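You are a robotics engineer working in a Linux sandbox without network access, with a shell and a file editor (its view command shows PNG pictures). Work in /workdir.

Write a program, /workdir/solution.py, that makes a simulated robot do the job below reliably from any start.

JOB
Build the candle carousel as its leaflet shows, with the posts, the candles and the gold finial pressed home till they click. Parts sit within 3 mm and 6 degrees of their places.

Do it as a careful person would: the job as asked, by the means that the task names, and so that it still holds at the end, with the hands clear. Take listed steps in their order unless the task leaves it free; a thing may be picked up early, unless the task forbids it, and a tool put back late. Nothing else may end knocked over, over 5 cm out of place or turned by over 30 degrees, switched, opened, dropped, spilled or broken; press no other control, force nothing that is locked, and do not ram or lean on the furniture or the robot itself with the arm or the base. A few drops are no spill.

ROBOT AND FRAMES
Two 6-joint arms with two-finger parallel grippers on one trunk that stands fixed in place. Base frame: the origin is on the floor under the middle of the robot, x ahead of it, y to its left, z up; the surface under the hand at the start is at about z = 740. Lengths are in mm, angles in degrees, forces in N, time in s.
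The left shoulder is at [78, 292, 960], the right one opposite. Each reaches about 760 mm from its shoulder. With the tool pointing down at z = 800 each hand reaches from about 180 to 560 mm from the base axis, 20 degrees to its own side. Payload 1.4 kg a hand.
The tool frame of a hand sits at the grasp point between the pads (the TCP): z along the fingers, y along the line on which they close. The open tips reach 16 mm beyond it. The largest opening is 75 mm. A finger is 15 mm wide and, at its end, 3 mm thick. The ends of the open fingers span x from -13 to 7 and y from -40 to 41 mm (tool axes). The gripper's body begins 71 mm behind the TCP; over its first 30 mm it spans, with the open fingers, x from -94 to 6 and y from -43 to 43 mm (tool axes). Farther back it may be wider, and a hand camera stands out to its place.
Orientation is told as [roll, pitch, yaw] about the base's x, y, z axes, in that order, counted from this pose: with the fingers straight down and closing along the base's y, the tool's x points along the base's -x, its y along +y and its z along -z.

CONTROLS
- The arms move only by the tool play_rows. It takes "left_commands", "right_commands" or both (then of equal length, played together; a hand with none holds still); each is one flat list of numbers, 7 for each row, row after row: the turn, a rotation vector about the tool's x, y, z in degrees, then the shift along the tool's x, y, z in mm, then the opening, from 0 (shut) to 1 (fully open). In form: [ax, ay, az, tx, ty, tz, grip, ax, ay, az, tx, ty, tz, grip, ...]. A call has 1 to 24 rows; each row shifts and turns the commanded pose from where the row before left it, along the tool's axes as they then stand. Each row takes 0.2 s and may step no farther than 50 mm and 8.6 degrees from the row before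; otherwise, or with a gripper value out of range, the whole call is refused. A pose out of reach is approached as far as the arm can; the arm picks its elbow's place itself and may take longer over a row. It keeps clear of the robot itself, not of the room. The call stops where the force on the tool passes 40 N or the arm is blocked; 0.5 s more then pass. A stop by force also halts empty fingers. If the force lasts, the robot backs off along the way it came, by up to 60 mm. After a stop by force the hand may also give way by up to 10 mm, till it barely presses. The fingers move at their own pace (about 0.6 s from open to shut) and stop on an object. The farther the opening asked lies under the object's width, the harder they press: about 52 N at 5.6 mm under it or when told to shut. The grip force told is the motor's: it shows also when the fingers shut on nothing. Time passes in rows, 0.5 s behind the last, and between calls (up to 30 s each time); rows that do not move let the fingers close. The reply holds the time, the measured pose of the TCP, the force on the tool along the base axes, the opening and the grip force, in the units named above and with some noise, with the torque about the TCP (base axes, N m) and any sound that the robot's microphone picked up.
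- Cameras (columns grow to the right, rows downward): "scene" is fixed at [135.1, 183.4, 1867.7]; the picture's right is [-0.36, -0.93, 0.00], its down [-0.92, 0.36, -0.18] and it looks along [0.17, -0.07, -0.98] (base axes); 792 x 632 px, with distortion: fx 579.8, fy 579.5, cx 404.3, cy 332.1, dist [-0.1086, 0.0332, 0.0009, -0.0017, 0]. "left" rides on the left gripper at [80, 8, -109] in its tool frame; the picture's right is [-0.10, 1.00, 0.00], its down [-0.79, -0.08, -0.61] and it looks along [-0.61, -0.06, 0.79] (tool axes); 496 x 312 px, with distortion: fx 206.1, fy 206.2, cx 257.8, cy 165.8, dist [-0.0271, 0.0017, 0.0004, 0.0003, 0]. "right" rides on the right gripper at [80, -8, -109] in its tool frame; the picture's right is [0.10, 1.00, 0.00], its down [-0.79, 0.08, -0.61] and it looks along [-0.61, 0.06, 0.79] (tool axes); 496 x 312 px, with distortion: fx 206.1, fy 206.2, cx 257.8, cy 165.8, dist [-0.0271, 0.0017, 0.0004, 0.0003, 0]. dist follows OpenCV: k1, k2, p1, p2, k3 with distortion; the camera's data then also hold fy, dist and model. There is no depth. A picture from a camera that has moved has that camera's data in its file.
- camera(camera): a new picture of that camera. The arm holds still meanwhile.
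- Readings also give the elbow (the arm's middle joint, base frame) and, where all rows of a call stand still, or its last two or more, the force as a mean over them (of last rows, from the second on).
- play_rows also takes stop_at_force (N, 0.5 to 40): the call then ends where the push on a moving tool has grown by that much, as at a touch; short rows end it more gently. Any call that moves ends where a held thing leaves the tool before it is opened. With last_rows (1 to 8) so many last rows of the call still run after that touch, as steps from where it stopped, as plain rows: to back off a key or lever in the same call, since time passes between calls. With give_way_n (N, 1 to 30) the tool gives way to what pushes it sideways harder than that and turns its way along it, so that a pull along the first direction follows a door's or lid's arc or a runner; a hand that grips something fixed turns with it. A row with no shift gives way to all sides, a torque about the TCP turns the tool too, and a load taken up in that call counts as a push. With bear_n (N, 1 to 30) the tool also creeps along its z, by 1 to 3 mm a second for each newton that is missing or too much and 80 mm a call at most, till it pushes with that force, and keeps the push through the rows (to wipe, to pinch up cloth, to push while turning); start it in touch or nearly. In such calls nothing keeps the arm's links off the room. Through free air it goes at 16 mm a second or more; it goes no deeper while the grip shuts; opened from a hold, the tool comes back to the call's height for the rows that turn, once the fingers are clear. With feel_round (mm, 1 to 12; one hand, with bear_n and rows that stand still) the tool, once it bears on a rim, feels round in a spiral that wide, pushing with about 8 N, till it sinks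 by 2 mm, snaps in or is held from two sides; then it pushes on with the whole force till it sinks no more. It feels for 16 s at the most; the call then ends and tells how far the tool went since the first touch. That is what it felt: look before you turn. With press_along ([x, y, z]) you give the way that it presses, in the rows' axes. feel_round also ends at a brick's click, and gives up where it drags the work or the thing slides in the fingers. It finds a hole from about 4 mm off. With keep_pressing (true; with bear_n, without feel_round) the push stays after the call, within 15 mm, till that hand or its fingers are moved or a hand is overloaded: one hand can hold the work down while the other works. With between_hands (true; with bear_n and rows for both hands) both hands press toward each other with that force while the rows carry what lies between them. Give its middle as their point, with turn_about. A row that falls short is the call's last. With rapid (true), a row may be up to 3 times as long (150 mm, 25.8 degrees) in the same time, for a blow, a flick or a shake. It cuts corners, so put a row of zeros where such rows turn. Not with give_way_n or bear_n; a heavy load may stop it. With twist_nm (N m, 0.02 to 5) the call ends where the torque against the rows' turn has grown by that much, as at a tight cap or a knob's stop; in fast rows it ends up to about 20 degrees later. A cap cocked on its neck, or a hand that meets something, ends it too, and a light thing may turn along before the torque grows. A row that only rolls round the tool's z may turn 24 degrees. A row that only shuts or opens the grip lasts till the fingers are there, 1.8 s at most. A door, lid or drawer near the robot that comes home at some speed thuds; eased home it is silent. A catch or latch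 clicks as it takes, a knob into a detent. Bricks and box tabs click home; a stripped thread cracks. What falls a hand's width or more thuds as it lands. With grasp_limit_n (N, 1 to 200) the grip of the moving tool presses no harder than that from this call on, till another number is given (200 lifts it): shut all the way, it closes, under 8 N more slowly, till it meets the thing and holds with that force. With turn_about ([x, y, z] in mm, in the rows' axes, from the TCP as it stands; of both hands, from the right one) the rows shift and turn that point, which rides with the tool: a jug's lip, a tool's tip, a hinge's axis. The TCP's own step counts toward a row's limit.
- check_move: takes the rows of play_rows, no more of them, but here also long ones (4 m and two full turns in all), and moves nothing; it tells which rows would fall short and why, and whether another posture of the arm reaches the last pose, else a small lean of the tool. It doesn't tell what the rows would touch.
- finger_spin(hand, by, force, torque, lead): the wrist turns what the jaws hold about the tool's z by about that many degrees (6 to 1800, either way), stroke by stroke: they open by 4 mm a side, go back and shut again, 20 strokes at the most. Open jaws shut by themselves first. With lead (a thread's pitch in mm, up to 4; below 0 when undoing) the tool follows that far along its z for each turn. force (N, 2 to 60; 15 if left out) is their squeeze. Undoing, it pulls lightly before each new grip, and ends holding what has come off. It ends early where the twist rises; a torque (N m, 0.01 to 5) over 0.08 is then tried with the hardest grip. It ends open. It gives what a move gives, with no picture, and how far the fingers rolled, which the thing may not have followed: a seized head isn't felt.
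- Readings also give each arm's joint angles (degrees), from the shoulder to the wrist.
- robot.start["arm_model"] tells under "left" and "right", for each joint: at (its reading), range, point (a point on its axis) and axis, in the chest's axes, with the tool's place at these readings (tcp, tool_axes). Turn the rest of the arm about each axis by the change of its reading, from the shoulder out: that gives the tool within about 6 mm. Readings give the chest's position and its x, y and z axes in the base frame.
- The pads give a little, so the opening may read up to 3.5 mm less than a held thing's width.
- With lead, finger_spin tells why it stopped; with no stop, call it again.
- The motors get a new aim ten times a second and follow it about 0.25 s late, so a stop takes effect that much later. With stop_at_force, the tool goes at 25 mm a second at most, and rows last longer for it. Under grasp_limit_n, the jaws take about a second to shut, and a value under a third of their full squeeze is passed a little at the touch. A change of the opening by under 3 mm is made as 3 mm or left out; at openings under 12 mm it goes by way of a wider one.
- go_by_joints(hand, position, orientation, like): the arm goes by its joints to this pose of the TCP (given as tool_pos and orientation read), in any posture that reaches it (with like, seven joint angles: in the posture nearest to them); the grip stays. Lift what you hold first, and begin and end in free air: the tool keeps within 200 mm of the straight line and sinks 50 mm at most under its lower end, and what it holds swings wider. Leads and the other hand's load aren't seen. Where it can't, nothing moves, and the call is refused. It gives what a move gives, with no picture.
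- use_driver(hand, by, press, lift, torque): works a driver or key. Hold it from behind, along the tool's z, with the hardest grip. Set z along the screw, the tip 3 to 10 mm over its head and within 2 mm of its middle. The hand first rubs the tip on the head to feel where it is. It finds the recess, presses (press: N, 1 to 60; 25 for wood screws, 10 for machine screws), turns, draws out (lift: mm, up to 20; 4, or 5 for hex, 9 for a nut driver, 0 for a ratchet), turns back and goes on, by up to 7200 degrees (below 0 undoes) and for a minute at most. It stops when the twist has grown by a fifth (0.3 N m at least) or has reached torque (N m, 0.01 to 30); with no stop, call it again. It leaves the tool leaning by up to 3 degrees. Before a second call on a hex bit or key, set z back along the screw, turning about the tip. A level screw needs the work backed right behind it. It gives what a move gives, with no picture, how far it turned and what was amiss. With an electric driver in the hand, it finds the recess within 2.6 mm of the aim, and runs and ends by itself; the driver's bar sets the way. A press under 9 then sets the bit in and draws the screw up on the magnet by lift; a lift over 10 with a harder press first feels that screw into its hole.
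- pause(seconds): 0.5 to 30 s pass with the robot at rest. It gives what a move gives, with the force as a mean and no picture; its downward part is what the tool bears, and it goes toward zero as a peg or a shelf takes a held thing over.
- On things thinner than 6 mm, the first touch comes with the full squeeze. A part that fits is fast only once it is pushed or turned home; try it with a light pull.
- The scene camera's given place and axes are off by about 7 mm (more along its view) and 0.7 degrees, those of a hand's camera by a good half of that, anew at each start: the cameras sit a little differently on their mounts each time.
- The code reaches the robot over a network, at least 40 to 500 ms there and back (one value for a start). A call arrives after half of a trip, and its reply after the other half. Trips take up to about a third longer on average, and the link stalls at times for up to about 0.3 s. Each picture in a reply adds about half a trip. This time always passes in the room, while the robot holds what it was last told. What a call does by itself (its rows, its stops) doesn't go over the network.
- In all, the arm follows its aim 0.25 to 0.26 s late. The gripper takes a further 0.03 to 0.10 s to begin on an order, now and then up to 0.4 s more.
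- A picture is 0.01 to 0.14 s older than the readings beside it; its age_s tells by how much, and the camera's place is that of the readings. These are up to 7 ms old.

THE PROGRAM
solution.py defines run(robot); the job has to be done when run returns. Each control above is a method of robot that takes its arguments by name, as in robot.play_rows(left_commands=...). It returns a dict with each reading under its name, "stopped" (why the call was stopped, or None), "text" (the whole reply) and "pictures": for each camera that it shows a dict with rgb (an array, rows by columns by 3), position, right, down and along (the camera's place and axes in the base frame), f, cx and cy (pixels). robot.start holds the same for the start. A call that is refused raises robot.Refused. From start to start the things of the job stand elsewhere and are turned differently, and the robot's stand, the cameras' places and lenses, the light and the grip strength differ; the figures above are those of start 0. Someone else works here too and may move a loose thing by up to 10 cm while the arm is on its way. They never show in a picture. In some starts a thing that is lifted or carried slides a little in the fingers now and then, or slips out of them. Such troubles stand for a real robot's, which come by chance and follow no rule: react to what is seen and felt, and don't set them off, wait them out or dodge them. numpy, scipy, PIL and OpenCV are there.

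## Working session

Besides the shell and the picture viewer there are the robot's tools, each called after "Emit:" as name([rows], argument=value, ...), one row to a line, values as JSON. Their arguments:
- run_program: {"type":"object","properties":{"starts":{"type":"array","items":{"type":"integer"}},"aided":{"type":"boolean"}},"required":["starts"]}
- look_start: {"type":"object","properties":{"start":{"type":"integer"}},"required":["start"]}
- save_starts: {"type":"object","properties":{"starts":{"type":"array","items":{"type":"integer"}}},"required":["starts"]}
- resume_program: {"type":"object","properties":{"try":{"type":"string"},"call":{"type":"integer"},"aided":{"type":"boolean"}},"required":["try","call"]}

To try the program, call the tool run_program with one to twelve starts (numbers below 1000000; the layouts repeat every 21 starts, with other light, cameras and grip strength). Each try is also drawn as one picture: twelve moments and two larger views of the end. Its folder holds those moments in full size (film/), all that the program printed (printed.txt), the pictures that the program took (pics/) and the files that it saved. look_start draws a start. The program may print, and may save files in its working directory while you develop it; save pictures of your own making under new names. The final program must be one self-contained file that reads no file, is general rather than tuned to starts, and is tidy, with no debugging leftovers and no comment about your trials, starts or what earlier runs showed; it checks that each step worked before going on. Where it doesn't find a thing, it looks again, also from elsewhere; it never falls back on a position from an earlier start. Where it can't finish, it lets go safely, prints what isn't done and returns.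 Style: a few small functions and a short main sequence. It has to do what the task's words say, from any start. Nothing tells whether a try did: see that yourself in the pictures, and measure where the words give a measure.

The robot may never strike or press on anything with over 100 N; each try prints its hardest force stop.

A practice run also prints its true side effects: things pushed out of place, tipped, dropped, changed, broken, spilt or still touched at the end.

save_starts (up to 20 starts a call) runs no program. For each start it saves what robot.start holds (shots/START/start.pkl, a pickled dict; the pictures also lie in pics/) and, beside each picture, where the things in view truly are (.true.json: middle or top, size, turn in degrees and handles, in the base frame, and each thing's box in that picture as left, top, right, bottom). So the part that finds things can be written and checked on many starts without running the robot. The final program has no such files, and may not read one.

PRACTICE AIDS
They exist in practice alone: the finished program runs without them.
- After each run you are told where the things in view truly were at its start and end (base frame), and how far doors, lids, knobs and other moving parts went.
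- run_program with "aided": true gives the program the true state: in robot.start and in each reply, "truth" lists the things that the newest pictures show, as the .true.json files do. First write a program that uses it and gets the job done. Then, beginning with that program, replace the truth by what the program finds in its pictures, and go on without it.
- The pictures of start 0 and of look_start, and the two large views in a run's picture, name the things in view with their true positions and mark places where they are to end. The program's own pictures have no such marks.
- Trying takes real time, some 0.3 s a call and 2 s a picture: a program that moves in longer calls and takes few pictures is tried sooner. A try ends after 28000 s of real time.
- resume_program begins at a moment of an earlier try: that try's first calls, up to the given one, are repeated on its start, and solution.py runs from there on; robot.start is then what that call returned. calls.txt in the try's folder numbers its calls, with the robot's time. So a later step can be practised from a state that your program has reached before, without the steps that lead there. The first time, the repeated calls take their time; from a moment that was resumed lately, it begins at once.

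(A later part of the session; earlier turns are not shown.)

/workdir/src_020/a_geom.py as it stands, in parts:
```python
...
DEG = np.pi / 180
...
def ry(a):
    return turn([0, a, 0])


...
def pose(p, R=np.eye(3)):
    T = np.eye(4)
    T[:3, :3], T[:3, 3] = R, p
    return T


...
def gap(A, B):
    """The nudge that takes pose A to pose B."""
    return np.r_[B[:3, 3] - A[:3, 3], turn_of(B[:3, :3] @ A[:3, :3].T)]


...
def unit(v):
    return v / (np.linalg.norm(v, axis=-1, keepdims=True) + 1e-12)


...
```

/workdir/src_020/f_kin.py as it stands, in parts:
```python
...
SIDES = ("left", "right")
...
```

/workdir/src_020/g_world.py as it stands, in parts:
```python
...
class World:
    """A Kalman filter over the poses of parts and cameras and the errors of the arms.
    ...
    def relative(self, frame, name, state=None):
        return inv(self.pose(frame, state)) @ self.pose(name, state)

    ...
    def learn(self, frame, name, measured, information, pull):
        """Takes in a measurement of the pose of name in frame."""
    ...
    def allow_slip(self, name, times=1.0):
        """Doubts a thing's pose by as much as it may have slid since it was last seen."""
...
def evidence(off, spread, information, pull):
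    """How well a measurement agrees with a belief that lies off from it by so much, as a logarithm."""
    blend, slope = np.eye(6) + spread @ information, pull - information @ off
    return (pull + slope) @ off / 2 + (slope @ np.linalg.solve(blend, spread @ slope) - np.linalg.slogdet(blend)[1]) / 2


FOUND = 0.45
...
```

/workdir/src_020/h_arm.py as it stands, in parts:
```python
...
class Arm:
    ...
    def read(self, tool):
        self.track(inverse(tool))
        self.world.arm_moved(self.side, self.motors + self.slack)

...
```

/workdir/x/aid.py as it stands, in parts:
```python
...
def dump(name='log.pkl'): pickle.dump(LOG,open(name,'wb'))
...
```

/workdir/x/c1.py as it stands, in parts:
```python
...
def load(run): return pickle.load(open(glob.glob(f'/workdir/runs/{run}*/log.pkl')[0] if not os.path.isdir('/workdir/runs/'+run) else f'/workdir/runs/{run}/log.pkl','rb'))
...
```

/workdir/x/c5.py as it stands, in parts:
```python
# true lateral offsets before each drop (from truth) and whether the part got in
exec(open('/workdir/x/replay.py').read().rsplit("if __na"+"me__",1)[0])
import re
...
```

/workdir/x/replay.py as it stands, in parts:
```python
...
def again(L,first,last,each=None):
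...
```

```bash
cd /workdir && cat src/n_seat.py src/o_build.py; cat x/aid.py build.py
```

```text
# ---------------------------------------------------------------- seating a part

# The spots that are tried in turn round the place where a seat seems to be: away from the arm, and to its left.
TRIES = [(0, 0), (0, 0), (-1.6, 0), (1.6, 0), (-3.2, 0), (3.2, 0), (0, 1.5), (0, -1.5)]
CREEP_SCATTER = {0: 0.1 * DEG, 2: 0.18 * DEG, 3: 0.19 * DEG, 4: 0.14 * DEG, 5: 0.14 * DEG}
DIP = np.eye(6)[1]


class Seating:
    """Brings the held part into one seat."""

    def __init__(self, handler, name, parent, seat):
        self.handler, self.world, self.name, self.parent, self.seat = handler, handler.world, name, parent, seat
        self.side, self.part = handler.world.parent[name], PARTS[kind(name)]
        self.arm, self.shift = handler.arms[self.side], np.zeros(3)

    def target(self, height):
        return pose(self.shift) @ self.world.pose(self.parent) @ pose(self.seat + height * UP)

    def goal(self, height):
        return self.handler.carrying(self.name, self.target(height), self.stance)

    def off(self):
        """Where the part's foot is from its seat."""
        return self.world.relative(self.parent, self.name)[:3, 3] - self.seat

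    def say(self, tag):  #D
        w, r = self.world, self.arm.reply; L = w.relative(self.parent, self.name)  #D
        log('   ', tag, self.off() @ w.pose(self.parent)[:3, :3].T @ rz(self.arm.motors[0]), 'tilt %.1f' % (np.hypot(*L[:2, 2]) / DEG), 'yaw %.1f' % (np.arctan(L[1, 0] / L[0, 0]) / DEG) if self.name == 'bridge' else '', 'F', np.round(r.get(self.side + '_mean force', r[self.side + '_contact_force'])), 't', r['t'], heard(r))  #D

    def look(self, spin=0):
        spins = {"turntable": spin} if spin and kind(self.name) in FIGURES else ()
        others = [other for other in self.handler.known() if "base" in self.world.chain(other) and kind(other) != "candle"]
        if not self.handler.check_hold(self.name, *others, spins=spins) - {"toadstool 1", "toadstool 2", "tree"}:
            raise Trouble("the base is not where it was")

    def landing(self, q, rim):
        """By how much the part misses at a rim, and leans, if the shoulder alone lowers it from joint angles q;
        and the angle that the shoulder has to go for each mm."""
        marks = np.array([(*socket, 0) for socket in SOCKETS] if self.name == "bridge" else [(0, 0, 0)])
        seat, L = inv(self.target(rim)), self.world.relative(self.side, self.name)
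        now, lower = (seat @ self.world.tool_at(self.side, q + angle * DIP) @ L for angle in (0, 0.01))
        fall = now[2, 3] - lower[2, 3]
        there = nudged(now, gap(now, lower) * now[2, 3] / fall)
        return np.r_[(carry(there, marks) - np.sign(now[0, 0]) * marks)[:, :2].ravel(), 15 * there[:2, 2]], 0.01 / fall

    def line_up(self, rim):
        """Corrects the aim with one joint at a time. Tells whether there was anything to correct."""
        for count in range(7):
            q, options = self.arm.motors + self.arm.slack, []
            miss = self.landing(q, rim)[0]
            log('      miss', miss, 'z %.1f' % self.off()[2])  #D
            if np.hypot(miss[:-2:2], miss[1:-2:2]).max() < 0.65 or self.off()[2] < rim + 2:
                return count > 0
            for joint, scatter in CREEP_SCATTER.items():
                rate = (self.landing(q + np.eye(6)[joint] * 1e-3, rim)[0] - miss) * 1e3
                angle = np.clip(-rate @ miss / (rate @ rate), -DEG, DEG)
                options.append((np.sum((miss + rate * angle) ** 2) + rate @ rate * scatter ** 2, joint, angle))
            log('      creep', min(options)[1] + 1, '%.2f' % (min(options)[2] / DEG))  #D
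            self.arm.creep(*min(options)[1:])
        return True

    def sink(self, height, enough, step):
        """Lowers the part, with a light push if need be. Tells whether it got down far enough."""
        for beyond in (0, 7):
            self.arm.follow(self.arm.line(self.goal(height - beyond), step))
            self.say('sink')  #D
            if self.off()[2] < enough:
                return True
        return False

    def attempt(self, rim, above):
        """One try to get past the rim and down to the seat, from a height above the rim."""
        arm = self.arm
        q = self.world.solve(self.side, self.goal(rim))
        arm.move(self.world.tool_at(self.side, q - above * self.landing(q, rim)[1] * DIP), step=6)
        self.say('hover')  #D
        self.look(spin=20)
        if self.line_up(rim):
            self.look()
            self.line_up(rim)
        arm.creep(1, (self.off()[2] - rim + 2.5) * self.landing(arm.motors, rim)[1])
        self.say('drop')  #D
        loose = 5 if self.part.clicks else 2.5
        if not (self.sink(rim - 7.5, rim - 4.5, 2) and self.sink(-2.5, loose, 4)):
            return False
        arm.relax()
        self.world.loosen(self.side + " play", 2 * PLAY)
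        self.look()
        self.say('in')  #D
        return np.hypot(*self.off()[:2]) < 3 and self.off()[2] < loose + 0.5

    def thread(self, stance):
        """Lowers the part into its seat, with the tool turned about as in this stance."""
        self.stance = stance
        self.handler.travel(self.side, lifted(stance, self.part.travel + 22))
        self.look(spin=60)
        if self.name == "bridge":
            self.arm.move(self.goal(self.part.travel + 8), step=6)
            self.look()
        rim, above = (17, 10) if self.name == "bridge" else (self.part.travel, 6)
        for spot in TRIES:
            self.shift = rz(self.arm.motors[0]) @ [*spot, 0]
            if self.attempt(rim, above):
                return
            self.say('MISS')  #D
            self.arm.move(lifted(self.arm.pose(), max(rim + above - self.off()[2], 0) + 5), step=6)
            self.look(spin=60)
        raise Trouble(f"the {self.name} did not go into its seat")

    def push(self, newtons):
        """A downward force, leaning outward the more the harder it is, which spares the wrist."""
        return newtons * (rz(self.arm.motors[0])[:, 0] * newtons / 200 - UP)

    def can_press(self):
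        foot = self.world.relative(self.side, self.name)[:3, 3]
        return np.abs(deflection(self.arm.motors, self.push(40), foot)[3:]).max() < 19 * DEG

    def press(self):
        """Pushes the part down, harder and harder, till it clicks."""
        arm = self.arm
        q, foot, level = arm.motors + arm.slack, self.world.relative(self.side, self.name)[:3, 3], self.off()[2]
        for newtons in (8, 15, 22, 28, 34, 40, 45, 50):
            if arm.clicked:
                break
            reply = arm.follow([q] * 2, [self.push(newtons - 3), self.push(newtons)], foot, 2)
            self.say(f'press {newtons}')  #D
            if reply["stopped"] or self.off()[2] < min(level, 0) - 5 - 0.35 * newtons:
                break
        if not arm.clicked:
            arm.relax()
            raise Trouble(f"the {self.name} did not click")

    def release(self):
        """Lets go, and checks that the part stays in its seat."""
        world, name, parent = self.world, self.name, self.parent
        R = world.relative(parent, name)[:3, :3]
        home, spin = pose(self.seat, swing(R[:, 2], UP) @ R), 0.5 if name == "bridge" else 5
        self.handler.let_go(name, self.side, parent, home, doubts([0.8, 0.8, 2.5], 1.5, spin))
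        seen = name in self.handler.look(self.side, *self.handler.landmarks(name), name, spins={name: 60} if name == "turntable" else ())
        off = gap(world.anchor[name], world.relative(parent, name))
        log('   seated', name, D(off), 'clicked', self.arm.clicked, seen)  #D
        if self.arm.clicked or seen and np.hypot(*off[:2]) < 2.5 and off[2] < (6 if self.part.clicks else 3):
            firm = self.arm.clicked or not self.part.clicks
            world.put(name, parent, nudged(world.anchor[name], off * [0, 0, not firm, 0, 0, 1]), doubts(0.35, 0.5, spin / 2))
        elif seen:
            world.put(name, None, world.pose(name), doubts(1, 1, spin))
            raise Trouble(f"the {name} does not sit right")
        else:
            self.handler.lose(name)
            raise Trouble(f"the {name} did not stay in its seat")


# ---------------------------------------------------------------- building

class Builder(Handler):
    """Goes through the leaflet's steps."""

    def __init__(self, robot):
        super().__init__(robot)
        self.clicked, self.spins, self.stock_taken = set(), 0, False

    def done(self, name, parent):
        return self.world.parent.get(name) == parent and (name in self.clicked or not PARTS[kind(name)].clicks)

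    def open_steps(self):
        """The steps that are not done, each with the parts that it still lacks."""
        steps = [([name for name in names if not self.done(name, parent)], parent, seats) for names, parent, seats in STEPS]
        return [step for step in steps if step[0]]

    def free_seats(self, parent, seats):
        """The seats that may be filled next: any peg, else the farthest one."""
        free = sorted((np.array(seat, float) for seat in seats if not self.world.occupied(parent, seat)),
                      key=lambda seat: -carry(self.world.pose(parent), seat)[0])
        return free if parent == "turntable" else free[:1]

    def finish(self, seating):
        """Presses the part home if it takes that and the hand stands well for it, and lets go."""
        if seating.part.clicks and (seating.arm.clicked or seating.can_press()):
            seating.press()
            self.clicked.add(seating.name)
        seating.release()

    def insert(self, name, parent, seats):
        """Brings the held part into one of some seats."""
        world = self.world
        _, T, seat = max(((*placing(world, name, world.pose(parent) @ pose(seat), rise_from(name)), seat) for seat in seats),
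                         key=lambda option: option[0])
        if T is None:
            self.set_down(name, free_poses(world, name))
            raise Trouble(f"the {name} could not reach its seat as it was held")
        seating = Seating(self, name, parent, seat)
        seating.arm.clicked = False
        seating.thread(T)
        self.finish(seating)

    def press_home(self, name, parent, seats):
        """Takes a part that sits loosely in its seat from above, and presses it home."""
        world = self.world
        seat = min(np.array(seats, float), key=lambda seat: np.linalg.norm(seat - world.anchor[name][:3, 3]))
        ways = holds(world, name, world.pose(name), 15, set(product(SIDES, range(5, 43))))
        (side, lean), (_, T) = max(ways, key=lambda way: way[1][0] - abs(way[0][1] - 22) / 2, default=[(None, None)] * 2)
        if side is None:
            raise Trouble(f"no hand can press the {name}")
        log(name, 'regrip', side, lean)  #D
        self.reach_for(name, side, T)
        self.arms[side].clicked = False
        self.close_on(name, side)
        self.finish(Seating(self, name, parent, seat))

    def spin_turntable(self, angle):
        """Turns the turntable by its shaft, by up to this angle."""
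        world, strokes = self.world, []
        P, way = world.pose("turntable"), int(np.sign(angle))
        for side, lean in product(SIDES, (15, 30, 45)):
            room, hand, run = Room(world, side, P[0, 3] + 35), hand_shape(side, PARTS["turntable"].width + GAPE), []
            for T in tool_poses("turntable", P, hold("turntable", lean))[::way]:
                score = comfort(room, T, 0)
                run = run + [(score, T)] if score > 0 and room.clearance(T, hand) > 6 else []
                part = run[-max(round(abs(angle) / (10 * DEG)), 2) - 1:]
                if len(part) > 1:
                    strokes.append((10 * len(part) + min(score for score, _ in part), side, [T for _, T in part]))
        if not strokes:
            raise Trouble("no hand can turn the turntable")
        _, side, poses = max(strokes, key=lambda stroke: stroke[0])
        log('  spin', angle / DEG, side, len(poses))  #D
        arm = self.arms[side]
        self.reach_for("turntable", side, poses[0])
        arm.grip(0)
        L, start, P = world.relative(side, "turntable"), arm.pose(), world.pose("turntable")
        arm.follow([world.solve(side, P @ pose([0, 0, 0], rz(way * 5 * DEG * k)) @ inv(P) @ start)
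                    for k in range(1, 2 * len(poses) - 1)])
        R = (inv(world.pose("base")) @ arm.pose() @ L)[:3, :3]
        log('   spun', (inv(world.pose("base")) @ arm.pose() @ L)[:3, 3], arm.reply[side + '_contact_force'], arm.width, heard(arm.reply))  #D
        self.let_go("turntable", side, "base", pose(STEPS[0][2][0], swing(R[:, 2], UP) @ R), doubts(0.35, 0.5, 4))
        self.look(side, "base", "turntable", *world.children("turntable"), spins={"turntable": 40})

    def face_peg(self, name, seats):
        """Turns the turntable so that a free peg faces the arm that takes this figure."""
        P = self.world.pose("turntable")
        side = max(holds(self.world, name, self.world.pose(name), LIFT), default=[["left"]],
                   key=lambda way: way[1][0] - np.linalg.norm(SHOULDERS[way[0][0]] - P[:3, 3]) / 10)[0][0]
        shoulder = carry(inv(P), SHOULDERS[side])
        self.spin_turntable(min((np.angle(complex(*shoulder[:2]) / complex(*seat[:2])) for seat in seats), key=abs))

    def slide_base(self, goal):
        """Slides the bare base by its pin to a pose."""
        world, options, P = self.world, [], self.world.pose("base")
        log('move base', D(gap(P, goal)))  #D
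        for side, lean in product(SIDES, PARTS["base"].leans):
            room = Room(world, side)
            poses = [T for T in tool_poses("base", P, hold("base", lean)) if comfort(room, goal @ inv(P) @ T, 25) > 25]
            options.append((*best_pose(room, "base", P, poses, 25), side))
        score, T, side = max(options, key=lambda option: option[0])
        if score < 0:
            raise Trouble("no hand can reach the base")
        arm = self.arms[side]
        self.reach_for("base", side, T)
        arm.grip(0)
        L = world.relative(side, "base")
        path = arm.line(goal @ inv(L), 8)
        arm.follow(path, [3.5 * UP + unit(gap(P, goal)[:3])] * len(path))
        now = arm.pose() @ L
        log('   dragged', D(gap(goal, now)), arm.reply[side + '_contact_force'], arm.width)  #D
        flat = pose(np.r_[now[:2, 3], TABLE], swing(now[:3, 2], UP) @ now[:3, :3])
        self.let_go("base", side, None, flat, doubts([5, 5, 0.3], 0.1, 6))
        self.look(side, "base")

    def bring_base_near(self):
        """Puts the bare base where the hands can build on it, if it does not stand so."""
        for _ in range(3):
            goal = None if buildable(self.world, self.world.pose("base")) else choose_base_pose(self.world)
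            if goal is None:
                return
            self.slide_base(goal)

    def fetch(self, names, parent, seats):
        """Takes one of these parts so that it can go into one of these seats, or does what that needs first."""
        world = self.world
        self.survey("scene")
        self.find_missing()
        names = [name for name in names if name in world.parent]
        if not names or parent not in world.parent:
            raise Trouble("a part cannot be found")
        if not world.children("base"):
            self.bring_base_near()
        for name in names:
            if world.pose(name)[2, 2] < 0.7:
                self.inspect(name)
        seats, on_pegs = self.free_seats(parent, seats), kind(names[0]) in FIGURES
        options = [(grip, name) for name in names for seat in seats
                   for grip in [choose_grip(world, name, world.pose(parent) @ pose(seat), self.tried)] if grip]
        grip, name = max(options, key=lambda option: option[0].score, default=(None, names[0]))
        log(name, grip and '%.0f %s %d' % grip[:3], 't', max(a.reply['t'] for a in self.arms.values()))  #D
        if on_pegs and (not grip or grip.score < GOOD_GRIP) and self.spins < 2:
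            self.spins += 1
            return self.face_peg(name, seats)
        if grip:
            self.spins = 0
            return self.take(name, grip)
        relays = (choose_relay(world, name, world.pose(parent) @ pose(seat), self.tried) for seat in seats)
        relay = next(filter(None, relays), None)
        if not relay:
            self.spins = 0
            raise Trouble(f"no hand can take the {name} to its seat")
        log('relay', relay[0][:3], relay[1][:3, 3], relay[1][:3, 2])  #D
        self.take(name, relay[0])
        return self.set_down(name, [relay[1], *free_poses(world, name)])

    def advance(self, names, parent, seats):
        """Does the next thing that a step needs."""
        held, loose = self.held(), [name for name in names if self.world.parent.get(name) == parent]
        if not self.stock_taken:
            self.take_stock()
            self.stock_taken = True
        elif held in names and parent in self.world.parent:
            self.insert(held, parent, self.free_seats(parent, seats))
        elif held:
            self.set_down(held, free_poses(self.world, held))
        elif loose:
            self.press_home(loose[0], parent, seats)
        else:
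            self.fetch(names, parent, seats)

    def recover(self, troubles):
        """Draws the hands back and looks round; after repeated trouble puts the held part aside."""
        name = self.held()
        for side, arm in self.arms.items():
            if side not in self.parked:
                if not self.world.children(side):
                    arm.grip(min(75, max(arm.opening, arm.width + GAPE)))
                self.back_off(side)
                self.survey(side)
        self.survey("scene")
        if name and troubles % 3 == 0:
            self.set_down(name, free_poses(self.world, name))

    def build(self):
        """Works till all steps are done, or till one part has given too much trouble."""
        troubles, shaken = Counter(), False
        while steps := self.open_steps():
            stage = len(steps), len(steps[0][0])
            try:
                if shaken:
                    shaken = False
                    self.recover(troubles[stage])
                else:
                    self.advance(*steps[0])
            except Trouble as trouble:
                print(trouble)
                log('TROUBLE', trouble)  #D
                troubles[stage], shaken = troubles[stage] + 1, True
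                if troubles[stage] > PATIENCE:
                    return

    def clear_hands(self):
        """Puts down whatever is still held and takes both hands away."""
        if name := self.held():
            with suppress(Trouble):
                self.back_off(self.world.parent[name])
                self.set_down(name, free_poses(self.world, name))
        for side in SIDES:
            for _ in range(3):
                try:
                    self.park(side)
                except Trouble:
                    self.back_off(side)


PATIENCE = 7
import pickle, time, sys
np.set_printoptions(precision=2,suppress=True,linewidth=170)
NAMES={'carousel base':'base','carousel turntable':'turntable','wooden fir tree':'tree','wooden toadstool':'toadstool','green bridge':'bridge','carousel fan wheel':'fan','turned post':'post','red carousel candle':'candle','gold finial':'finial','drilled storage block':'block'}
LOG=[]
def put_truth(world,things,sd=.4):
    n={}
    for t in things:
        k=NAMES.get(t['name'])
        if not k: continue
        n[k]=n.get(k,0)+1;name=k+(f' {n[k]}' if k in('toadstool','post','candle') else '')
        if k=='finial':
            R=rz(t['yaw']*DEG)@ry(-t['tilt']*DEG);T=pose(np.array(t['centre'])-17*R[:,2],R)
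        else: T=pose(t['centre'][:2]+[745 if k in('post','candle') else 740],rz((t['yaw']+30*(k=='turntable'))*DEG))
        world.put(name,None,T,doubts([sd,sd,.3],.1,.4))
def dump(name='log.pkl'): pickle.dump(LOG,open(name,'wb'))
class Spy:
    def __init__(s,robot): s.r=robot;s.start=robot.start;s.last=None;s.n=0
    def __getattr__(s,k):
        f=getattr(s.r,k)
        def g(**kw):
            s.last=f(**kw);s.n+=1
            h=heard(s.last)
            if k=='camera' and 'heard' in h or 'thud' in h or 'left the' in h: log('   !!',h)
            return s.last
        return g
def D(v): return v/doubts(1,1,1)
def log(*words): print(*words,flush=True,file=open('log.txt','a'))
def view_pose(world,side,P,dist,yaw,tilt,elev):
    R=facing(yaw,tilt);ray=rz(yaw)@[np.cos(elev),0,-np.sin(elev)]
    return pose(P-dist*ray-R@world.relative(side,side+' camera')[:3,3],R)
def heard(r): return ' / '.join(l for l in r['text'].split('\n') if not l.startswith(('left_','right_','chest','t:','stops so far','left joints','right joints')))
def freeze(S):
    W={k:v for k,v in vars(S.world).items() if k!='hands'}
    A={s:{k:v for k,v in vars(a).items() if k not in('robot','world','reply')} for s,a in S.arms.items()}
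    return pickle.dumps((W,A,{k:v for k,v in vars(S).items() if k not in('robot','world','arms')}))
def thaw(S,blob):
    W,A,rest=pickle.loads(blob);vars(S.world).update(W);vars(S).update(rest)
    for s,a in S.arms.items(): vars(a).update(A[s]);S.world.hands[s]=hand_shape(s,round(a.width*4)/4)
def snap(S,side,tag,**k):
    W=S.world;cam=side+' camera';r=S.robot.last
    LOG.append(dict(tag=tag,side=side,pic=r['pictures'][side],truth=r.get('truth'),t=r.get('t'),call=S.robot.n,tints=list(W.tints[side]),cam=W.pose(cam),poses={n:W.pose(n) for n in W.things()+list(SIDES)},parents=dict(W.parent),opening={s:W.hands[s].extent[:4,1].max()*-2 for s in SIDES},**k))
import glob,sys
src=''.join(open(f).read() for f in sorted(glob.glob('/workdir/src/*.py')))
for f in sys.argv[1:]: src+='\n\n'+open(f).read()
open('/workdir/solution.py','w').write(src)
```

```bash
cd /workdir && cat x/replay.py x/ed.py x/dev.py | head -150; cat x/mock.py; cat x/l.sh
```

```text
# replay.py RUN first last : runs the logged looks again from the state before the first, with the present vision code
exec(open('/workdir/x/c1.py').read().rsplit("if __na"+"me__",1)[0])
def log(*a): pass
def world_at(e):
    W=World.__new__(World);Wd,A,rest=pickle.loads(e['before']);vars(W).update(Wd);W.hands={s:hand_shape(s,round(A[s]['width']*4)/4) for s in SIDES};return W,A
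def again(L,first,last,each=None):
    W,A=world_at(L[first])
    for i in range(first,last+1):
        e=L[i];O,A=world_at(e);W.hands=O.hands
        prev={n:W.relative(e['side'],n) for n in W.things()} if e['side']!='scene' else {}
        for s in SIDES: W.arm_moved(s,O.joints[s])
        for n in W.things():
            if n not in O.parent: W.parent.pop(n)
        for n in O.things():
            if n not in W.parent or O.parent[n]!=W.parent[n] and O.parent[n] not in SIDES:
                W.put(n,O.parent[n],O.anchor[n],np.sqrt(np.diag(O.covariance)[O.rows[n]]));W.state[W.rows[n]]=O.state[O.rows[n]]
            elif O.parent[n]!=W.parent[n]:
                side,part=O.parent[n],PARTS[kind(n)];old=inv(L[i-1]['poses'][side])@L[i-1]['poses'][n];flat=np.array([1,0,1]);R=O.anchor[n][:3,:3]
                Lr=pose(carry(prev[n],part.height*UP)-carry(old,part.height*UP))@O.anchor[n]
                W.put(n,side,pose(carry(Lr,part.height*UP)*flat-part.height*R[:,2],R),doubts(0));W.loosen(n,np.r_[.7,.3,.7,np.array([.5,1.2,.5])*DEG],part.height*R[:,2])
        P=Picture(e['pic'],list(e['tints']));cam=e['side']+' camera';found={}
        if e['side']!='scene' and i<first+12: W.observe(P,cam,e['side'])
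        for n in e.get('names') or [n for n in THINGS if n in W.parent]:
            found[n]=W.observe(P,cam,n)
            if n in e.get('spins',()) and find_spin(W,P,cam,n,e['spins'][n]): found[n]=W.observe(P,cam,n)
        if each: each(i,e,W,found)
    return W
def rel_err(e,W,n,ref):
    f=dict(e,poses={x:W.pose(x) for x in (n,ref)});a,b=true_of(f,n)[0],true_of(f,ref)[0]
    if a is None or b is None: return None
    v=e['cam'][:3,2];return (a-b)@rz(np.arctan2(v[1],v[0]))
MID.update(base=28.5,turntable=89.3,tree=31,toadstool=23,bridge=7)
if __name__=='__main__':
    L=load(sys.argv[1]);E={}
    def each(i,e,W,found):
        for n in W.things():
            if W.parent[n] in SIDES and 'base' in found and e['side']!='scene':
                ref='turntable' if kind(n) in FIGURES+('fan','finial') else 'base';r=rel_err(e,W,n,ref);o=true_of(e,n)[0],true_of(e,ref)[0]
                v=e['cam'][:3,2]
                if r is not None: E.setdefault((n,e['side']),[]).append(np.r_[r,(o[0]-o[1])@rz(np.arctan2(v[1],v[0])),found.get(n) or 0])
    again(L,int(sys.argv[2]),min(int(sys.argv[3]),len(L)-1),each)
    for k,v in E.items(): v=np.array(v);print(k,len(v),'new',np.median(v[:,:3],0).round(1),'first',v[0,:3].round(1),'old',np.median(v[:,3:6],0).round(1),'found %.2f %.2f'%(np.median(v[:,6]),v[:,6].min()))
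def sub(f,a,b):
    f='/workdir/src/'+f+'.py';s=open(f).read();assert s.count(a)==1,(f,s.count(a),a);open(f,'w').write(s.replace(a,b))
def between(f,a,b,new):
    f='/workdir/src/'+f+'.py';s=open(f).read();i=s.index(a);j=s.index(b,i) if b else len(s);open(f,'w').write(s[:i]+new+s[j:])
import sys,glob,pickle,json,inspect,os
os.environ['OMP_NUM_THREADS']=os.environ['OPENBLAS_NUM_THREADS']='1'
sys.path[:0]=['/workdir','/workdir/x']
for f in sorted(glob.glob('/workdir/src/*.py')): exec(compile(open(f).read(),f,'exec'))
from mont import mont
from scipy.spatial import cKDTree
np.set_printoptions(precision=2,suppress=True,linewidth=170)
def defaults(f): return {k:v.default for k,v in inspect.signature(f).parameters.items()}
def truth(s):
    th={}
    for c in ('scene','left','right'):
        for t in json.load(open(f'/workdir/shots/{s}/pics/000_{c}.true.json'))['things']: th[(t['name'],tuple(t['centre']))]=t
    return list(th.values())
def start(s): return pickle.load(open(f'/workdir/shots/{s}/start.pkl','rb'))
def cov(t,r): return np.diag(np.r_[np.ones(3)*t,np.ones(3)*r*DEG]**2)
def draw(pic,shape,T,others=(),box=500,pad=10,up=None):
    o=Outline(pic,shape,T,others,up);u=o.pixels
    if not len(u): return np.zeros((50,50,3),np.uint8)
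    x0,y0=np.maximum(u.min(0).astype(int)-pad,0);x1,y1=np.minimum(u.max(0).astype(int)+pad,pic.size)
    s=min(box/(x1-x0),box/(y1-y0),9)
    im=cv2.resize(np.clip(pic.rgb[y0:y1,x0:x1,::-1]*170,0,255).astype(np.uint8),None,fx=s,fy=s,interpolation=cv2.INTER_CUBIC)
    d,q=o.candidates(pic,2);ok=((abs(d)<.7)&(q>.2)).any(1)
    for p,k in zip(u,ok): cv2.circle(im,tuple((((p-[x0,y0]+.5)*s-.5)*16).astype(int)),18,(255,255,0) if k else (255,0,255),-1,cv2.LINE_AA,4)
    return cv2.rotate(im,cv2.ROTATE_180) if pic.size[0]==496 else im
def joint(build,P,free,views,widths=(1.5,1.2,1,.8,.6,.5,.4,.4),psig=2.,quiet=False):
    """views: list of dict(pic,T,others,sig)"""
    P=dict(P);P0=dict(P);n=len(free)
    for v in views: v.setdefault('T0',v['T'])
    for w in widths:
        sh=build(**P);alt=[build(**{**P,k:P[k]+.02}) for k in free]
        A=np.eye(n)/psig**2;b=np.array([P0[k]-P[k] for k in free])/psig**2;keep=[];E=[]
        for v in views:
            pic,T=v['pic'],v['T'];o=Outline(pic,sh,T,v.get('others',()),v.get('up'))
            d,q=o.candidates(pic,3);J=o.rates(pic,T);eye=inv(T)[:3,3];step=2.5*np.linalg.norm(carry(T,sh.middle))/pic.focal[0]
            K=[]
            for a in alt:
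                X=a.borders(eye,step)[0];dist,i=cKDTree(X).query(o.points)
                K.append(((pic.project(carry(T,X[i]))-o.pixels)*o.normals).sum(1)/.02*(dist<.06))
            K=np.array(K).T.reshape(len(d),n);bel=q*np.exp(-.5*(d/w)**2);bel/=bel.sum(1,keepdims=True)+.25;W=bel.sum(1)/w**2;r=(bel*d).sum(1)/w**2
            pr=np.linalg.inv(v.get('sig',cov(10,3)));H=(J.T*W)@J+pr;g=J.T@r-pr@gap(v['T0'],T);B=(K.T*W)@J;Hi=np.linalg.inv(H)
            A+=(K.T*W)@K-B@Hi@B.T;b+=K.T@r-B@Hi@g;keep.append((Hi,g,B));E.append(((bel*d*d).sum(),bel.sum(),(bel.sum(1)>.4).sum(),len(d)))
        x=np.linalg.solve(A,b)
        for k,y in zip(free,x): P[k]+=y
        for v,(Hi,g,B) in zip(views,keep): v['T']=nudged(v['T'],Hi@(g-B.T@x))
    E=np.sum(E,0);sd=np.sqrt(np.diag(np.linalg.inv(A)))
    if not quiet: print('rms %.3f found %.2f'%(np.sqrt(E[0]/E[1]),E[2]/E[3]),' '.join(f'{k}={P[k]:.2f}'+(f'~{s:.1f}' if s>.15 else '') for k,s in zip(free,sd)))
    return P
# kinematic dry run of the whole logic with an ideal arm and an oracle for vision
exec(open('/workdir/x/q2.py').read().split("if __name__")[0])
from scipy.spatial.transform import Rotation as Rot
class Mock:
    def __init__(s,st):
        s.start=st;s.T={x:tool_reading(st,x) for x in SIDES};s.o={x:75. for x in SIDES};s.t=0;s.last=None;s.shop=None
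    def rep(s,text=''):
        r=dict(t=round(s.t,1),stopped=None,text=text)
        for x in SIDES:
            r[x+'_tool_pos']=s.T[x][:3,3]+SHOULDERS[x];r[x+'_orientation']=Rot.from_matrix(s.T[x][:3,:3]@DOWNWARD).as_euler('xyz')/DEG;r[x+'_opening']=s.o[x];r[x+'_contact_force']=0;r[x+'_grip_force']=0
        return r
    def go_by_joints(s,**k): return s.rep()
    def play_rows(s,**k):
        for x in SIDES:
            for r in np.reshape(k.get(x+'_commands',[]),(-1,7)):
                s.T[x]=s.T[x]@pose(r[3:6],turn(r[:3]*DEG));s.t+=.2
                s.o[x]=r[6]*75 if r[6] else s.shop.wanted
        s.t+=.6;return s.rep()
LINES=[]
def log(*w): LINES.append(' '.join(map(str,w)))
FRICTION=FRICTION*1e-6;BACKLASH=BACKLASH*0
def freeze(*a): pass
def snap(*a,**k): pass
def _press(s): s.arm.clicked=True
Seating.press=_press
class B(Builder):
    def look(s,side,*n,**k): return list(n)
    def survey(s,side): pass
    def picture(s,side): pass
    def inspect(s,name): s.view(carry(s.world.pose(name),s.world.shape(name).middle),200)
    def reach_for(s,name,*a): s.wanted=PARTS[kind(name)].width-1;super().reach_for(name,*a)
_route=Room.route
def route(s,a,b,hand,load=()):
    r=_route(s,a,b,hand,load)
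    if r is None and sys._getframe(1).f_code.co_name=='travel': log('no route',sys._getframe(2).f_code.co_name,*['%s c%.0f r%.0f q%s'%(T[:3,3].round(),s.clearance(T,hand,load),s.reserve(T)[1],(s.reserve(T)[0]/DEG).round()) for T in (a,b)])
    return r
Room.route=route
def dry(s):
    m=Mock(start(s));b=B(m);m.shop=b;W=world_of(s)
    if 'block' not in W.parent:
        W.put('block',None,pose([520,-140,740],rz(-1.5)),doubts(1))
        for n,p in zip(('post 1','post 2','candle 1','candle 2','candle 3','candle 4'),((0,30),(60,30),(-60,-30),(0,-30),(60,-30),(-60,30))): W.put(n,'block',pose([*p,5]),doubts(.5,.5))
    for n in W.things(): b.world.put(n,W.parent[n],W.anchor[n],doubts(.3))
    for a in b.arms.values(): a.learn_lag=lambda:0
    LINES.clear();t0=time.time()
    try: b.build();b.clear_hands()
    except Exception as e:
        import traceback;LINES.append('TROUBLE '+(repr(e) if isinstance(e,RuntimeError) else traceback.format_exc()[-420:]))
    print(s,'%.0fs cpu %.0fs sim'%(time.time()-t0,m.t),'OPEN' if b.open_steps() else 'ok','|'.join(l.strip().split(' t ')[0].replace('toadstool','toad').replace('left','l').replace('right','r') for l in LINES if l.startswith(('TROUBLE','relay','move base','  spin','finial','no ','the ')) or 'v' in sys.argv and not l.startswith('   ')),flush=True)
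if __name__=='__main__':
    for s in sys.argv[1:]:
        if s!='v': dry(int(s))
#!/bin/bash
# l.sh RUN [from [to]] : compact log (line numbers of the raw log)
sed -n "${2:-1},${3:-\$}p" runs/$1*/log.txt | sed 's/  */ /g; s/toadstool/toad/g; s/turntable/tt/g; s/\[ /[/g; s/candle /c/g; s/ \]/]/g' | grep -v "${X:-^ travel\|^ miss\|^ creep\|^ grasp\|^ width\|^ lifted}" | cut -c1-${W:-170}
```

```bash
cd /workdir && cat x/c1.py | head -30; cat > x/t1.py <<'EOF'
# slip test: firm against loose fit for held parts, with and without a planted slip
exec(open('/workdir/x/replay.py').read().rsplit("if __na"+"me__",1)[0])
import copy
R=[];rng=np.random.default_rng(0);_obs=World.observe;CUR={}
def both(W,P,cam,n):
    firm,spread=W.covariance.copy(),W.spread(cam,n);still=W.fit(P,cam,n);W.allow_slip(n);fit=W.fit(P,cam,n);ev=0
    if fit:
        off=gap(fit[0],W.relative(cam,n));ev=evidence(off,W.spread(cam,n),*fit[1:3])-evidence(off,spread,*fit[1:3])
    W.covariance=firm;return still,fit,ev
def obs(W,P,cam,n):
    if W.parent.get(n) not in SIDES or n in SIDES: return _obs(W,P,cam,n)
    still,fit,ev=both(W,P,cam,n);key=(n,W.anchor[n].tobytes());k=CUR[key]=CUR.get(key,0)+1
    if still and fit:
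        near=np.linalg.norm(W.pose(n)[:2,3]-W.pose('base')[:2,3])<110 if 'base' in W.parent else 0
        row=[n,k,near,still[3],fit[3],ev,np.linalg.norm(gap(still[0],fit[0])[:3])]
        if k<4:
            V=copy.copy(W);V.anchor=dict(W.anchor);side=W.parent[n];up=unit(W.pose(side)[2,:3]*[1,0,1]);s=rng.choice([-1,1])
            V.anchor[n]=pose(up*rng.uniform(0,4),ry(s*rng.uniform(4,10)*DEG))@W.anchor[n]
            a,b,ev2=both(V,P,cam,n)
            if a and b: row+=[a[3],b[3],ev2,np.linalg.norm(gap(still[0],a[0])[:3]),np.linalg.norm(gap(still[0],b[0])[:3])]
        R.append(row)
    use=still if still and still[3]>=FOUND else None
    if use: W.learn(cam,n,*use[:3]);return use[3]
    return _obs(W,P,cam,n)
World.observe=obs
for run in sys.argv[1:]:
    L=load(run);first=next(i for i,e in enumerate(L) if e['side']!='scene')
    try: again(L,first,min(len(L)-1,150))
    except Exception as ex: print('ex',repr(ex))
    pickle.dump(R,open(f'/tmp/t1_{run}.pkl','wb'));R.clear()
EOF
(time python3 x/t1.py 020_start0 020_start4 020_start6) 2>&1 | tail -4 & (python3 x/t1.py 020_start8 020_start10 2>&1 | tail -4); wait
```

```text
# c1.py RUN name first last : believed minus true place of things in the logged looks, in the frame of the viewing direction
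exec(open('/workdir/x/dev.py').read())
NAMES={'carousel base':'base','carousel turntable':'turntable','wooden fir tree':'tree','wooden toadstool':'toadstool','green bridge':'bridge','carousel fan wheel':'fan','turned post':'post','red carousel candle':'candle','gold finial':'finial','drilled storage block':'block'}
MID=dict(base=28.3,turntable=89.3,tree=31.5,toadstool=23.3,bridge=6.8,fan=12,post=73,candle=33,finial=17,block=11.4)
def load(run): return pickle.load(open(glob.glob(f'/workdir/runs/{run}*/log.pkl')[0] if not os.path.isdir('/workdir/runs/'+run) else f'/workdir/runs/{run}/log.pkl','rb'))
def true_of(e,n):
    p=carry(e['poses'][n],[0,0,MID[kind(n)]]);T=e['truth'];T=T['things'] if isinstance(T,dict) else T
    c=[t for t in T or () if NAMES.get(t['name'])==kind(n)]
    if not c: return None,None
    t=min(c,key=lambda t:np.linalg.norm(t['centre']-p));return p-t['centre'],t
if __name__=='__main__':
    L=load(sys.argv[1]);names=[a.replace('_',' ') for a in sys.argv[2].split(',')]
    for i in range(int(sys.argv[3]),int(sys.argv[4])+1):
        e=L[i];a=e['cam'][:3,2];R=rz(np.arctan2(a[1],a[0]));out=[]
        for n in names:
            if n in e['poses']:
                d,t=true_of(e,n)
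                if t: out.append(f"{n[:4]} {np.round(d@R,1)} {t['centre']} y{t['yaw']:.0f} t{t.get('tilt',0):.0f}")
        print(i,' | '.join(out))

real	4m21.142s
user	4m17.532s
sys	0m1.200s
```

```bash
cd /workdir && cat > /tmp/a.py <<'EOF'
import pickle,glob,numpy as np
np.set_printoptions(precision=2,suppress=True,linewidth=170)
R=[r for f in glob.glob('/tmp/t1_*.pkl') for r in pickle.load(open(f,'rb'))]
for k in sorted({r[0].split()[0] for r in R}):
    A=np.array([r[1:7] for r in R if r[0].startswith(k)],float);bad=(A[:,5]>1.5)&(A[:,4]>2.5)
    print(k,len(A),'still',np.percentile(A[:,2],[0,10,50]),'false',bad.sum(),'first',(bad&(A[:,0]==1)).sum(),'gain',np.sort((A[:,3]-A[:,2])[bad])[::-1][:6],'ev',np.sort(A[bad,4])[::-1][:6],'mm',np.sort(A[bad,5])[::-1][:4],'k',A[bad,0][:10])
    B=np.array([r[7:] for r in R if r[0].startswith(k) and len(r)>7],float)
    if len(B): print('    planted',len(B),'gain',np.percentile(B[:,1]-B[:,0],[10,25,50]),'ev',np.percentile(B[:,2],[10,25,50]),'err firm',np.percentile(B[:,3],[50,90]),'loose',np.percentile(B[:,4],[50,75,90]))
EOF
python3 /tmp/a.py
```

```text
toadstool 566 still [0.02 0.57 0.73] false 7 first 2 gain [0.53 0.22 0.15 0.05 0.02 0.01] ev [687.67 108.52  53.76  23.85   7.8    6.17] mm [10.78  8.68  2.97  2.77] k [60.  1. 14. 19. 60.  1. 35.]
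    planted 30 gain [0.08 0.24 0.32] ev [16.67 32.   86.59] err firm [4.35 5.86] loose [0.23 0.5  0.68]
tree 8 still [0.59 0.59 0.71] false 0 first 0 gain [] ev [] mm [] k []
    planted 6 gain [0.03 0.09 0.3 ] ev [  7.45  24.76 177.21] err firm [5.16 6.78] loose [0.17 0.29 0.4 ]
turntable 29 still [0.48 0.55 0.63] false 0 first 0 gain [] ev [] mm [] k []
    planted 18 gain [0.01 0.11 0.37] ev [   5.36   32.98 3087.98] err firm [16.03 19.33] loose [0.1  0.16 0.24]
```

```bash
cd /workdir && sed -i "s|first=next(i for i,e in enumerate(L) if e\['side'\]!='scene')|first=next(i for i,e in enumerate(L) if e['side']!='scene' and any(n.startswith('post') and p in SIDES for n,p in e['parents'].items()))-2|; s|min(len(L)-1,150)|len(L)-1|; s|/tmp/t1_{run}|/tmp/t1_b{run}|" x/t1.py && (python3 x/t1.py 020_start0 2>&1 | tail -4 & python3 x/t1.py 020_start8 2>&1 | tail -4; wait); python3 /tmp/a.py | grep -v -A1 '^xx' | grep -A1 '^[bcfp]'
```

```text
bridge 15 still [0.67 0.81 0.91] false 0 first 0 gain [] ev [] mm [] k []
    planted 6 gain [0.07 0.13 0.27] ev [ 10.75  47.07 158.87] err firm [2.08 3.04] loose [0.23 0.42 0.52]
candle 133 still [0.73 0.83 0.91] false 18 first 0 gain [ 0.02  0.   -0.02 -0.03 -0.03 -0.04] ev [339.07 288.81 272.94 227.13 226.   214.49] mm [8.   6.86 6.67 6.41] k [ 4.  5. 12. 17. 19. 30. 36. 37. 41. 49.]
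    planted 25 gain [0.07 0.13 0.18] ev [ 12.94  20.06 100.05] err firm [6.37 8.18] loose [0.26 0.39 2.29]
fan 20 still [0.2  0.32 0.7 ] false 2 first 2 gain [0.48 0.15] ev [84.38 41.65] mm [2.85 1.85] k [1. 1.]
    planted 8 gain [-0.    0.36  0.51] ev [  6.5   90.66 940.03] err firm [2.73 4.83] loose [0.09 0.49 1.62]
finial 86 still [0.29 0.36 0.46] false 0 first 0 gain [] ev [] mm [] k []
    planted 6 gain [0.04 0.06 0.22] ev [-0.44  6.52 29.79] err firm [3.56 5.47] loose [0.78 2.4  3.85]
post 20 still [0.57 0.59 0.7 ] false 3 first 0 gain [0.15 0.12 0.11] ev [25.39 14.96 11.31] mm [3.27 2.32 1.62] k [5. 6. 8.]
    planted 12 gain [0.01 0.12 0.29] ev [  9.58  23.61 245.05] err firm [13.98 15.35] loose [ 0.44  4.02 13.78]
```

```bash
cd /workdir && cat x/show2.py; for r in 020_start0 020_start8; do grep -n "finial" runs/$r/log.txt | grep look | tail -48 | sed 's/.*look \([0-9]*\) .*finial \([0-9.]*\).*/\1:\2/' | tr '\n' ' '; echo; done
```

```text
# show2.py RUN idx:name ... : crops round one thing per picture
exec(open('/workdir/x/dev.py').read())
ims=[];cache={}
run=sys.argv[1]
for a in sys.argv[2:]:
    if a[0]=='@': run=a[1:];continue
    if run not in cache: cache[run]=pickle.load(open(glob.glob(f'/workdir/runs/{run}*/log.pkl')[0],'rb'))
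    i,n=a.split(':');e=cache[run][int(i)];n=n.replace('_',' ');P=Picture(e['pic'],list(e['tints']));eye=inv(e['cam'])
    B={m:(hand_shape(m,round(e['opening'][m]*2)/2) if m in SIDES else SHAPES[kind(m)],eye@T) for m,T in e['poses'].items()}
    u=P.project(carry(B[n][1],B[n][0].extent));c=(u.min(0)+u.max(0))/2;h=np.ptp(u,axis=0).max()/2+22;s=450/(2*h)
    im=cv2.warpAffine(np.ascontiguousarray((255*(e['pic']['rgb'][...,::-1]/255.)**.7).astype(np.uint8)),np.array([[s,0,-s*(c[0]-h)],[0,s,-s*(c[1]-h)]]),(450,450),flags=cv2.INTER_CUBIC)
    for m,(sh,T) in B.items():
        if m in SIDES: continue
        o=Outline(P,sh,T,[b for k,b in B.items() if k!=m],eye[:3,2])
        if not len(o.points): continue
        d,q=o.candidates(P,2);ok=((abs(d)<.7)&(q>.2)).any(1)
        for p,k in zip(o.pixels,ok): cv2.circle(im,tuple(((p-c+h)*s*16).astype(int)),20,(255,255,0) if k else (255,0,255),-1,cv2.LINE_AA,4)
    if e['side']!='scene': im=cv2.rotate(im,cv2.ROTATE_180)
    cv2.putText(im,f"{run[-2:]} {i}",(4,16),0,.55,(0,0,255),2);ims.append(im)
c=min(4,len(ims));out=np.zeros((450*-(-len(ims)//c),450*c,3),np.uint8)
for k,im in enumerate(ims): out[k//c*450:k//c*450+450,k%c*450:k%c*450+450]=im
cv2.imwrite('/workdir/v/s.png',out)
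474:0.76 475:0.80 478:0.85 479:0.83 480:0.81 481:0.86 482:0.81 483:0.85 484:0.90 485:0.85 486:0.81 487:0.79 488:0.83 489:0.84 490:0.85 491:0.81 492:0.82 493:0.87 494:0.83 495:0.87 496:0.86 497:0.78 498:0.85 499:0.73 500:0.78 501:0.84 502:0.84 503:0.79 504:0.80 505:0.90 506:0.85 507:0.86 508:0.87 511:0.71 512:0.84 513:0.77 514:0.73 515:0.80 516:0.87 517:0.83 518:0.64 519:0.84 520:0.85 521:0.65 522:0.77 523:0.47 524:0.55 525:0.56 
235:0.87 236:0.90 237:0.92 238:0.83 239:0.78 240:0.78 241:0.80 242:0.81 243:0.78 244:0.78 245:0.78 246:0.78 247:0.80 248:0.77 249:0.80 250:0.75 251:0.51 252:0.61 253:0.43 
```

```bash
cd /workdir && python3 x/show2.py 020_start0 474:finial 485:finial 505:finial 524:finial @020_start8 236:finial 241:finial 248:finial 252:finial; diff <(grep -A3 '"finial": Shape' src_020/c_parts.py) <(grep -A3 '"finial": Shape' src/c_parts.py)
```

```text
1,4c1,4
<     "finial": Shape([(0, 0, [(0, 10, PLAIN), (3.7, 10, PLAIN), (3.7, 0, BRASS), (9.2, 0, BRASS), (9.2, 12, BRASS),
<                              (10.2, 13, BRASS), (10.8, 15.7, BRASS), (10.6, 20.6, BRASS), (7.1, 24.4, BRASS),
<                              (2.5, 28.7, BRASS), (1, 34.2, BRASS), (0, 34.2, PLAIN)])]),
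<     "block": Shape(hulls=[(box((-85, 85), (-51.8, 51.8), (0, 22.8)), PINE)]),
---
>     "finial": Shape([(0, 0, [(0, 10, PLAIN), (3.7, 10, PLAIN), (3.7, -0.2, BRASS), (9.3, -0.2, BRASS), (9.3, 9.8, BRASS),
>                              (10.5, 13, BRASS), (10.95, 17, BRASS), (10.65, 20.5, BRASS), (6.75, 24.4, BRASS),
>                              (2.9, 27.8, BRASS), (0.9, 33.7, BRASS), (0, 33.7, PLAIN)])]),
>     "block": Shape(hulls=[(box((-85, 85), (-52.1, 52.1), (0, 22.4)), PINE)]),
```

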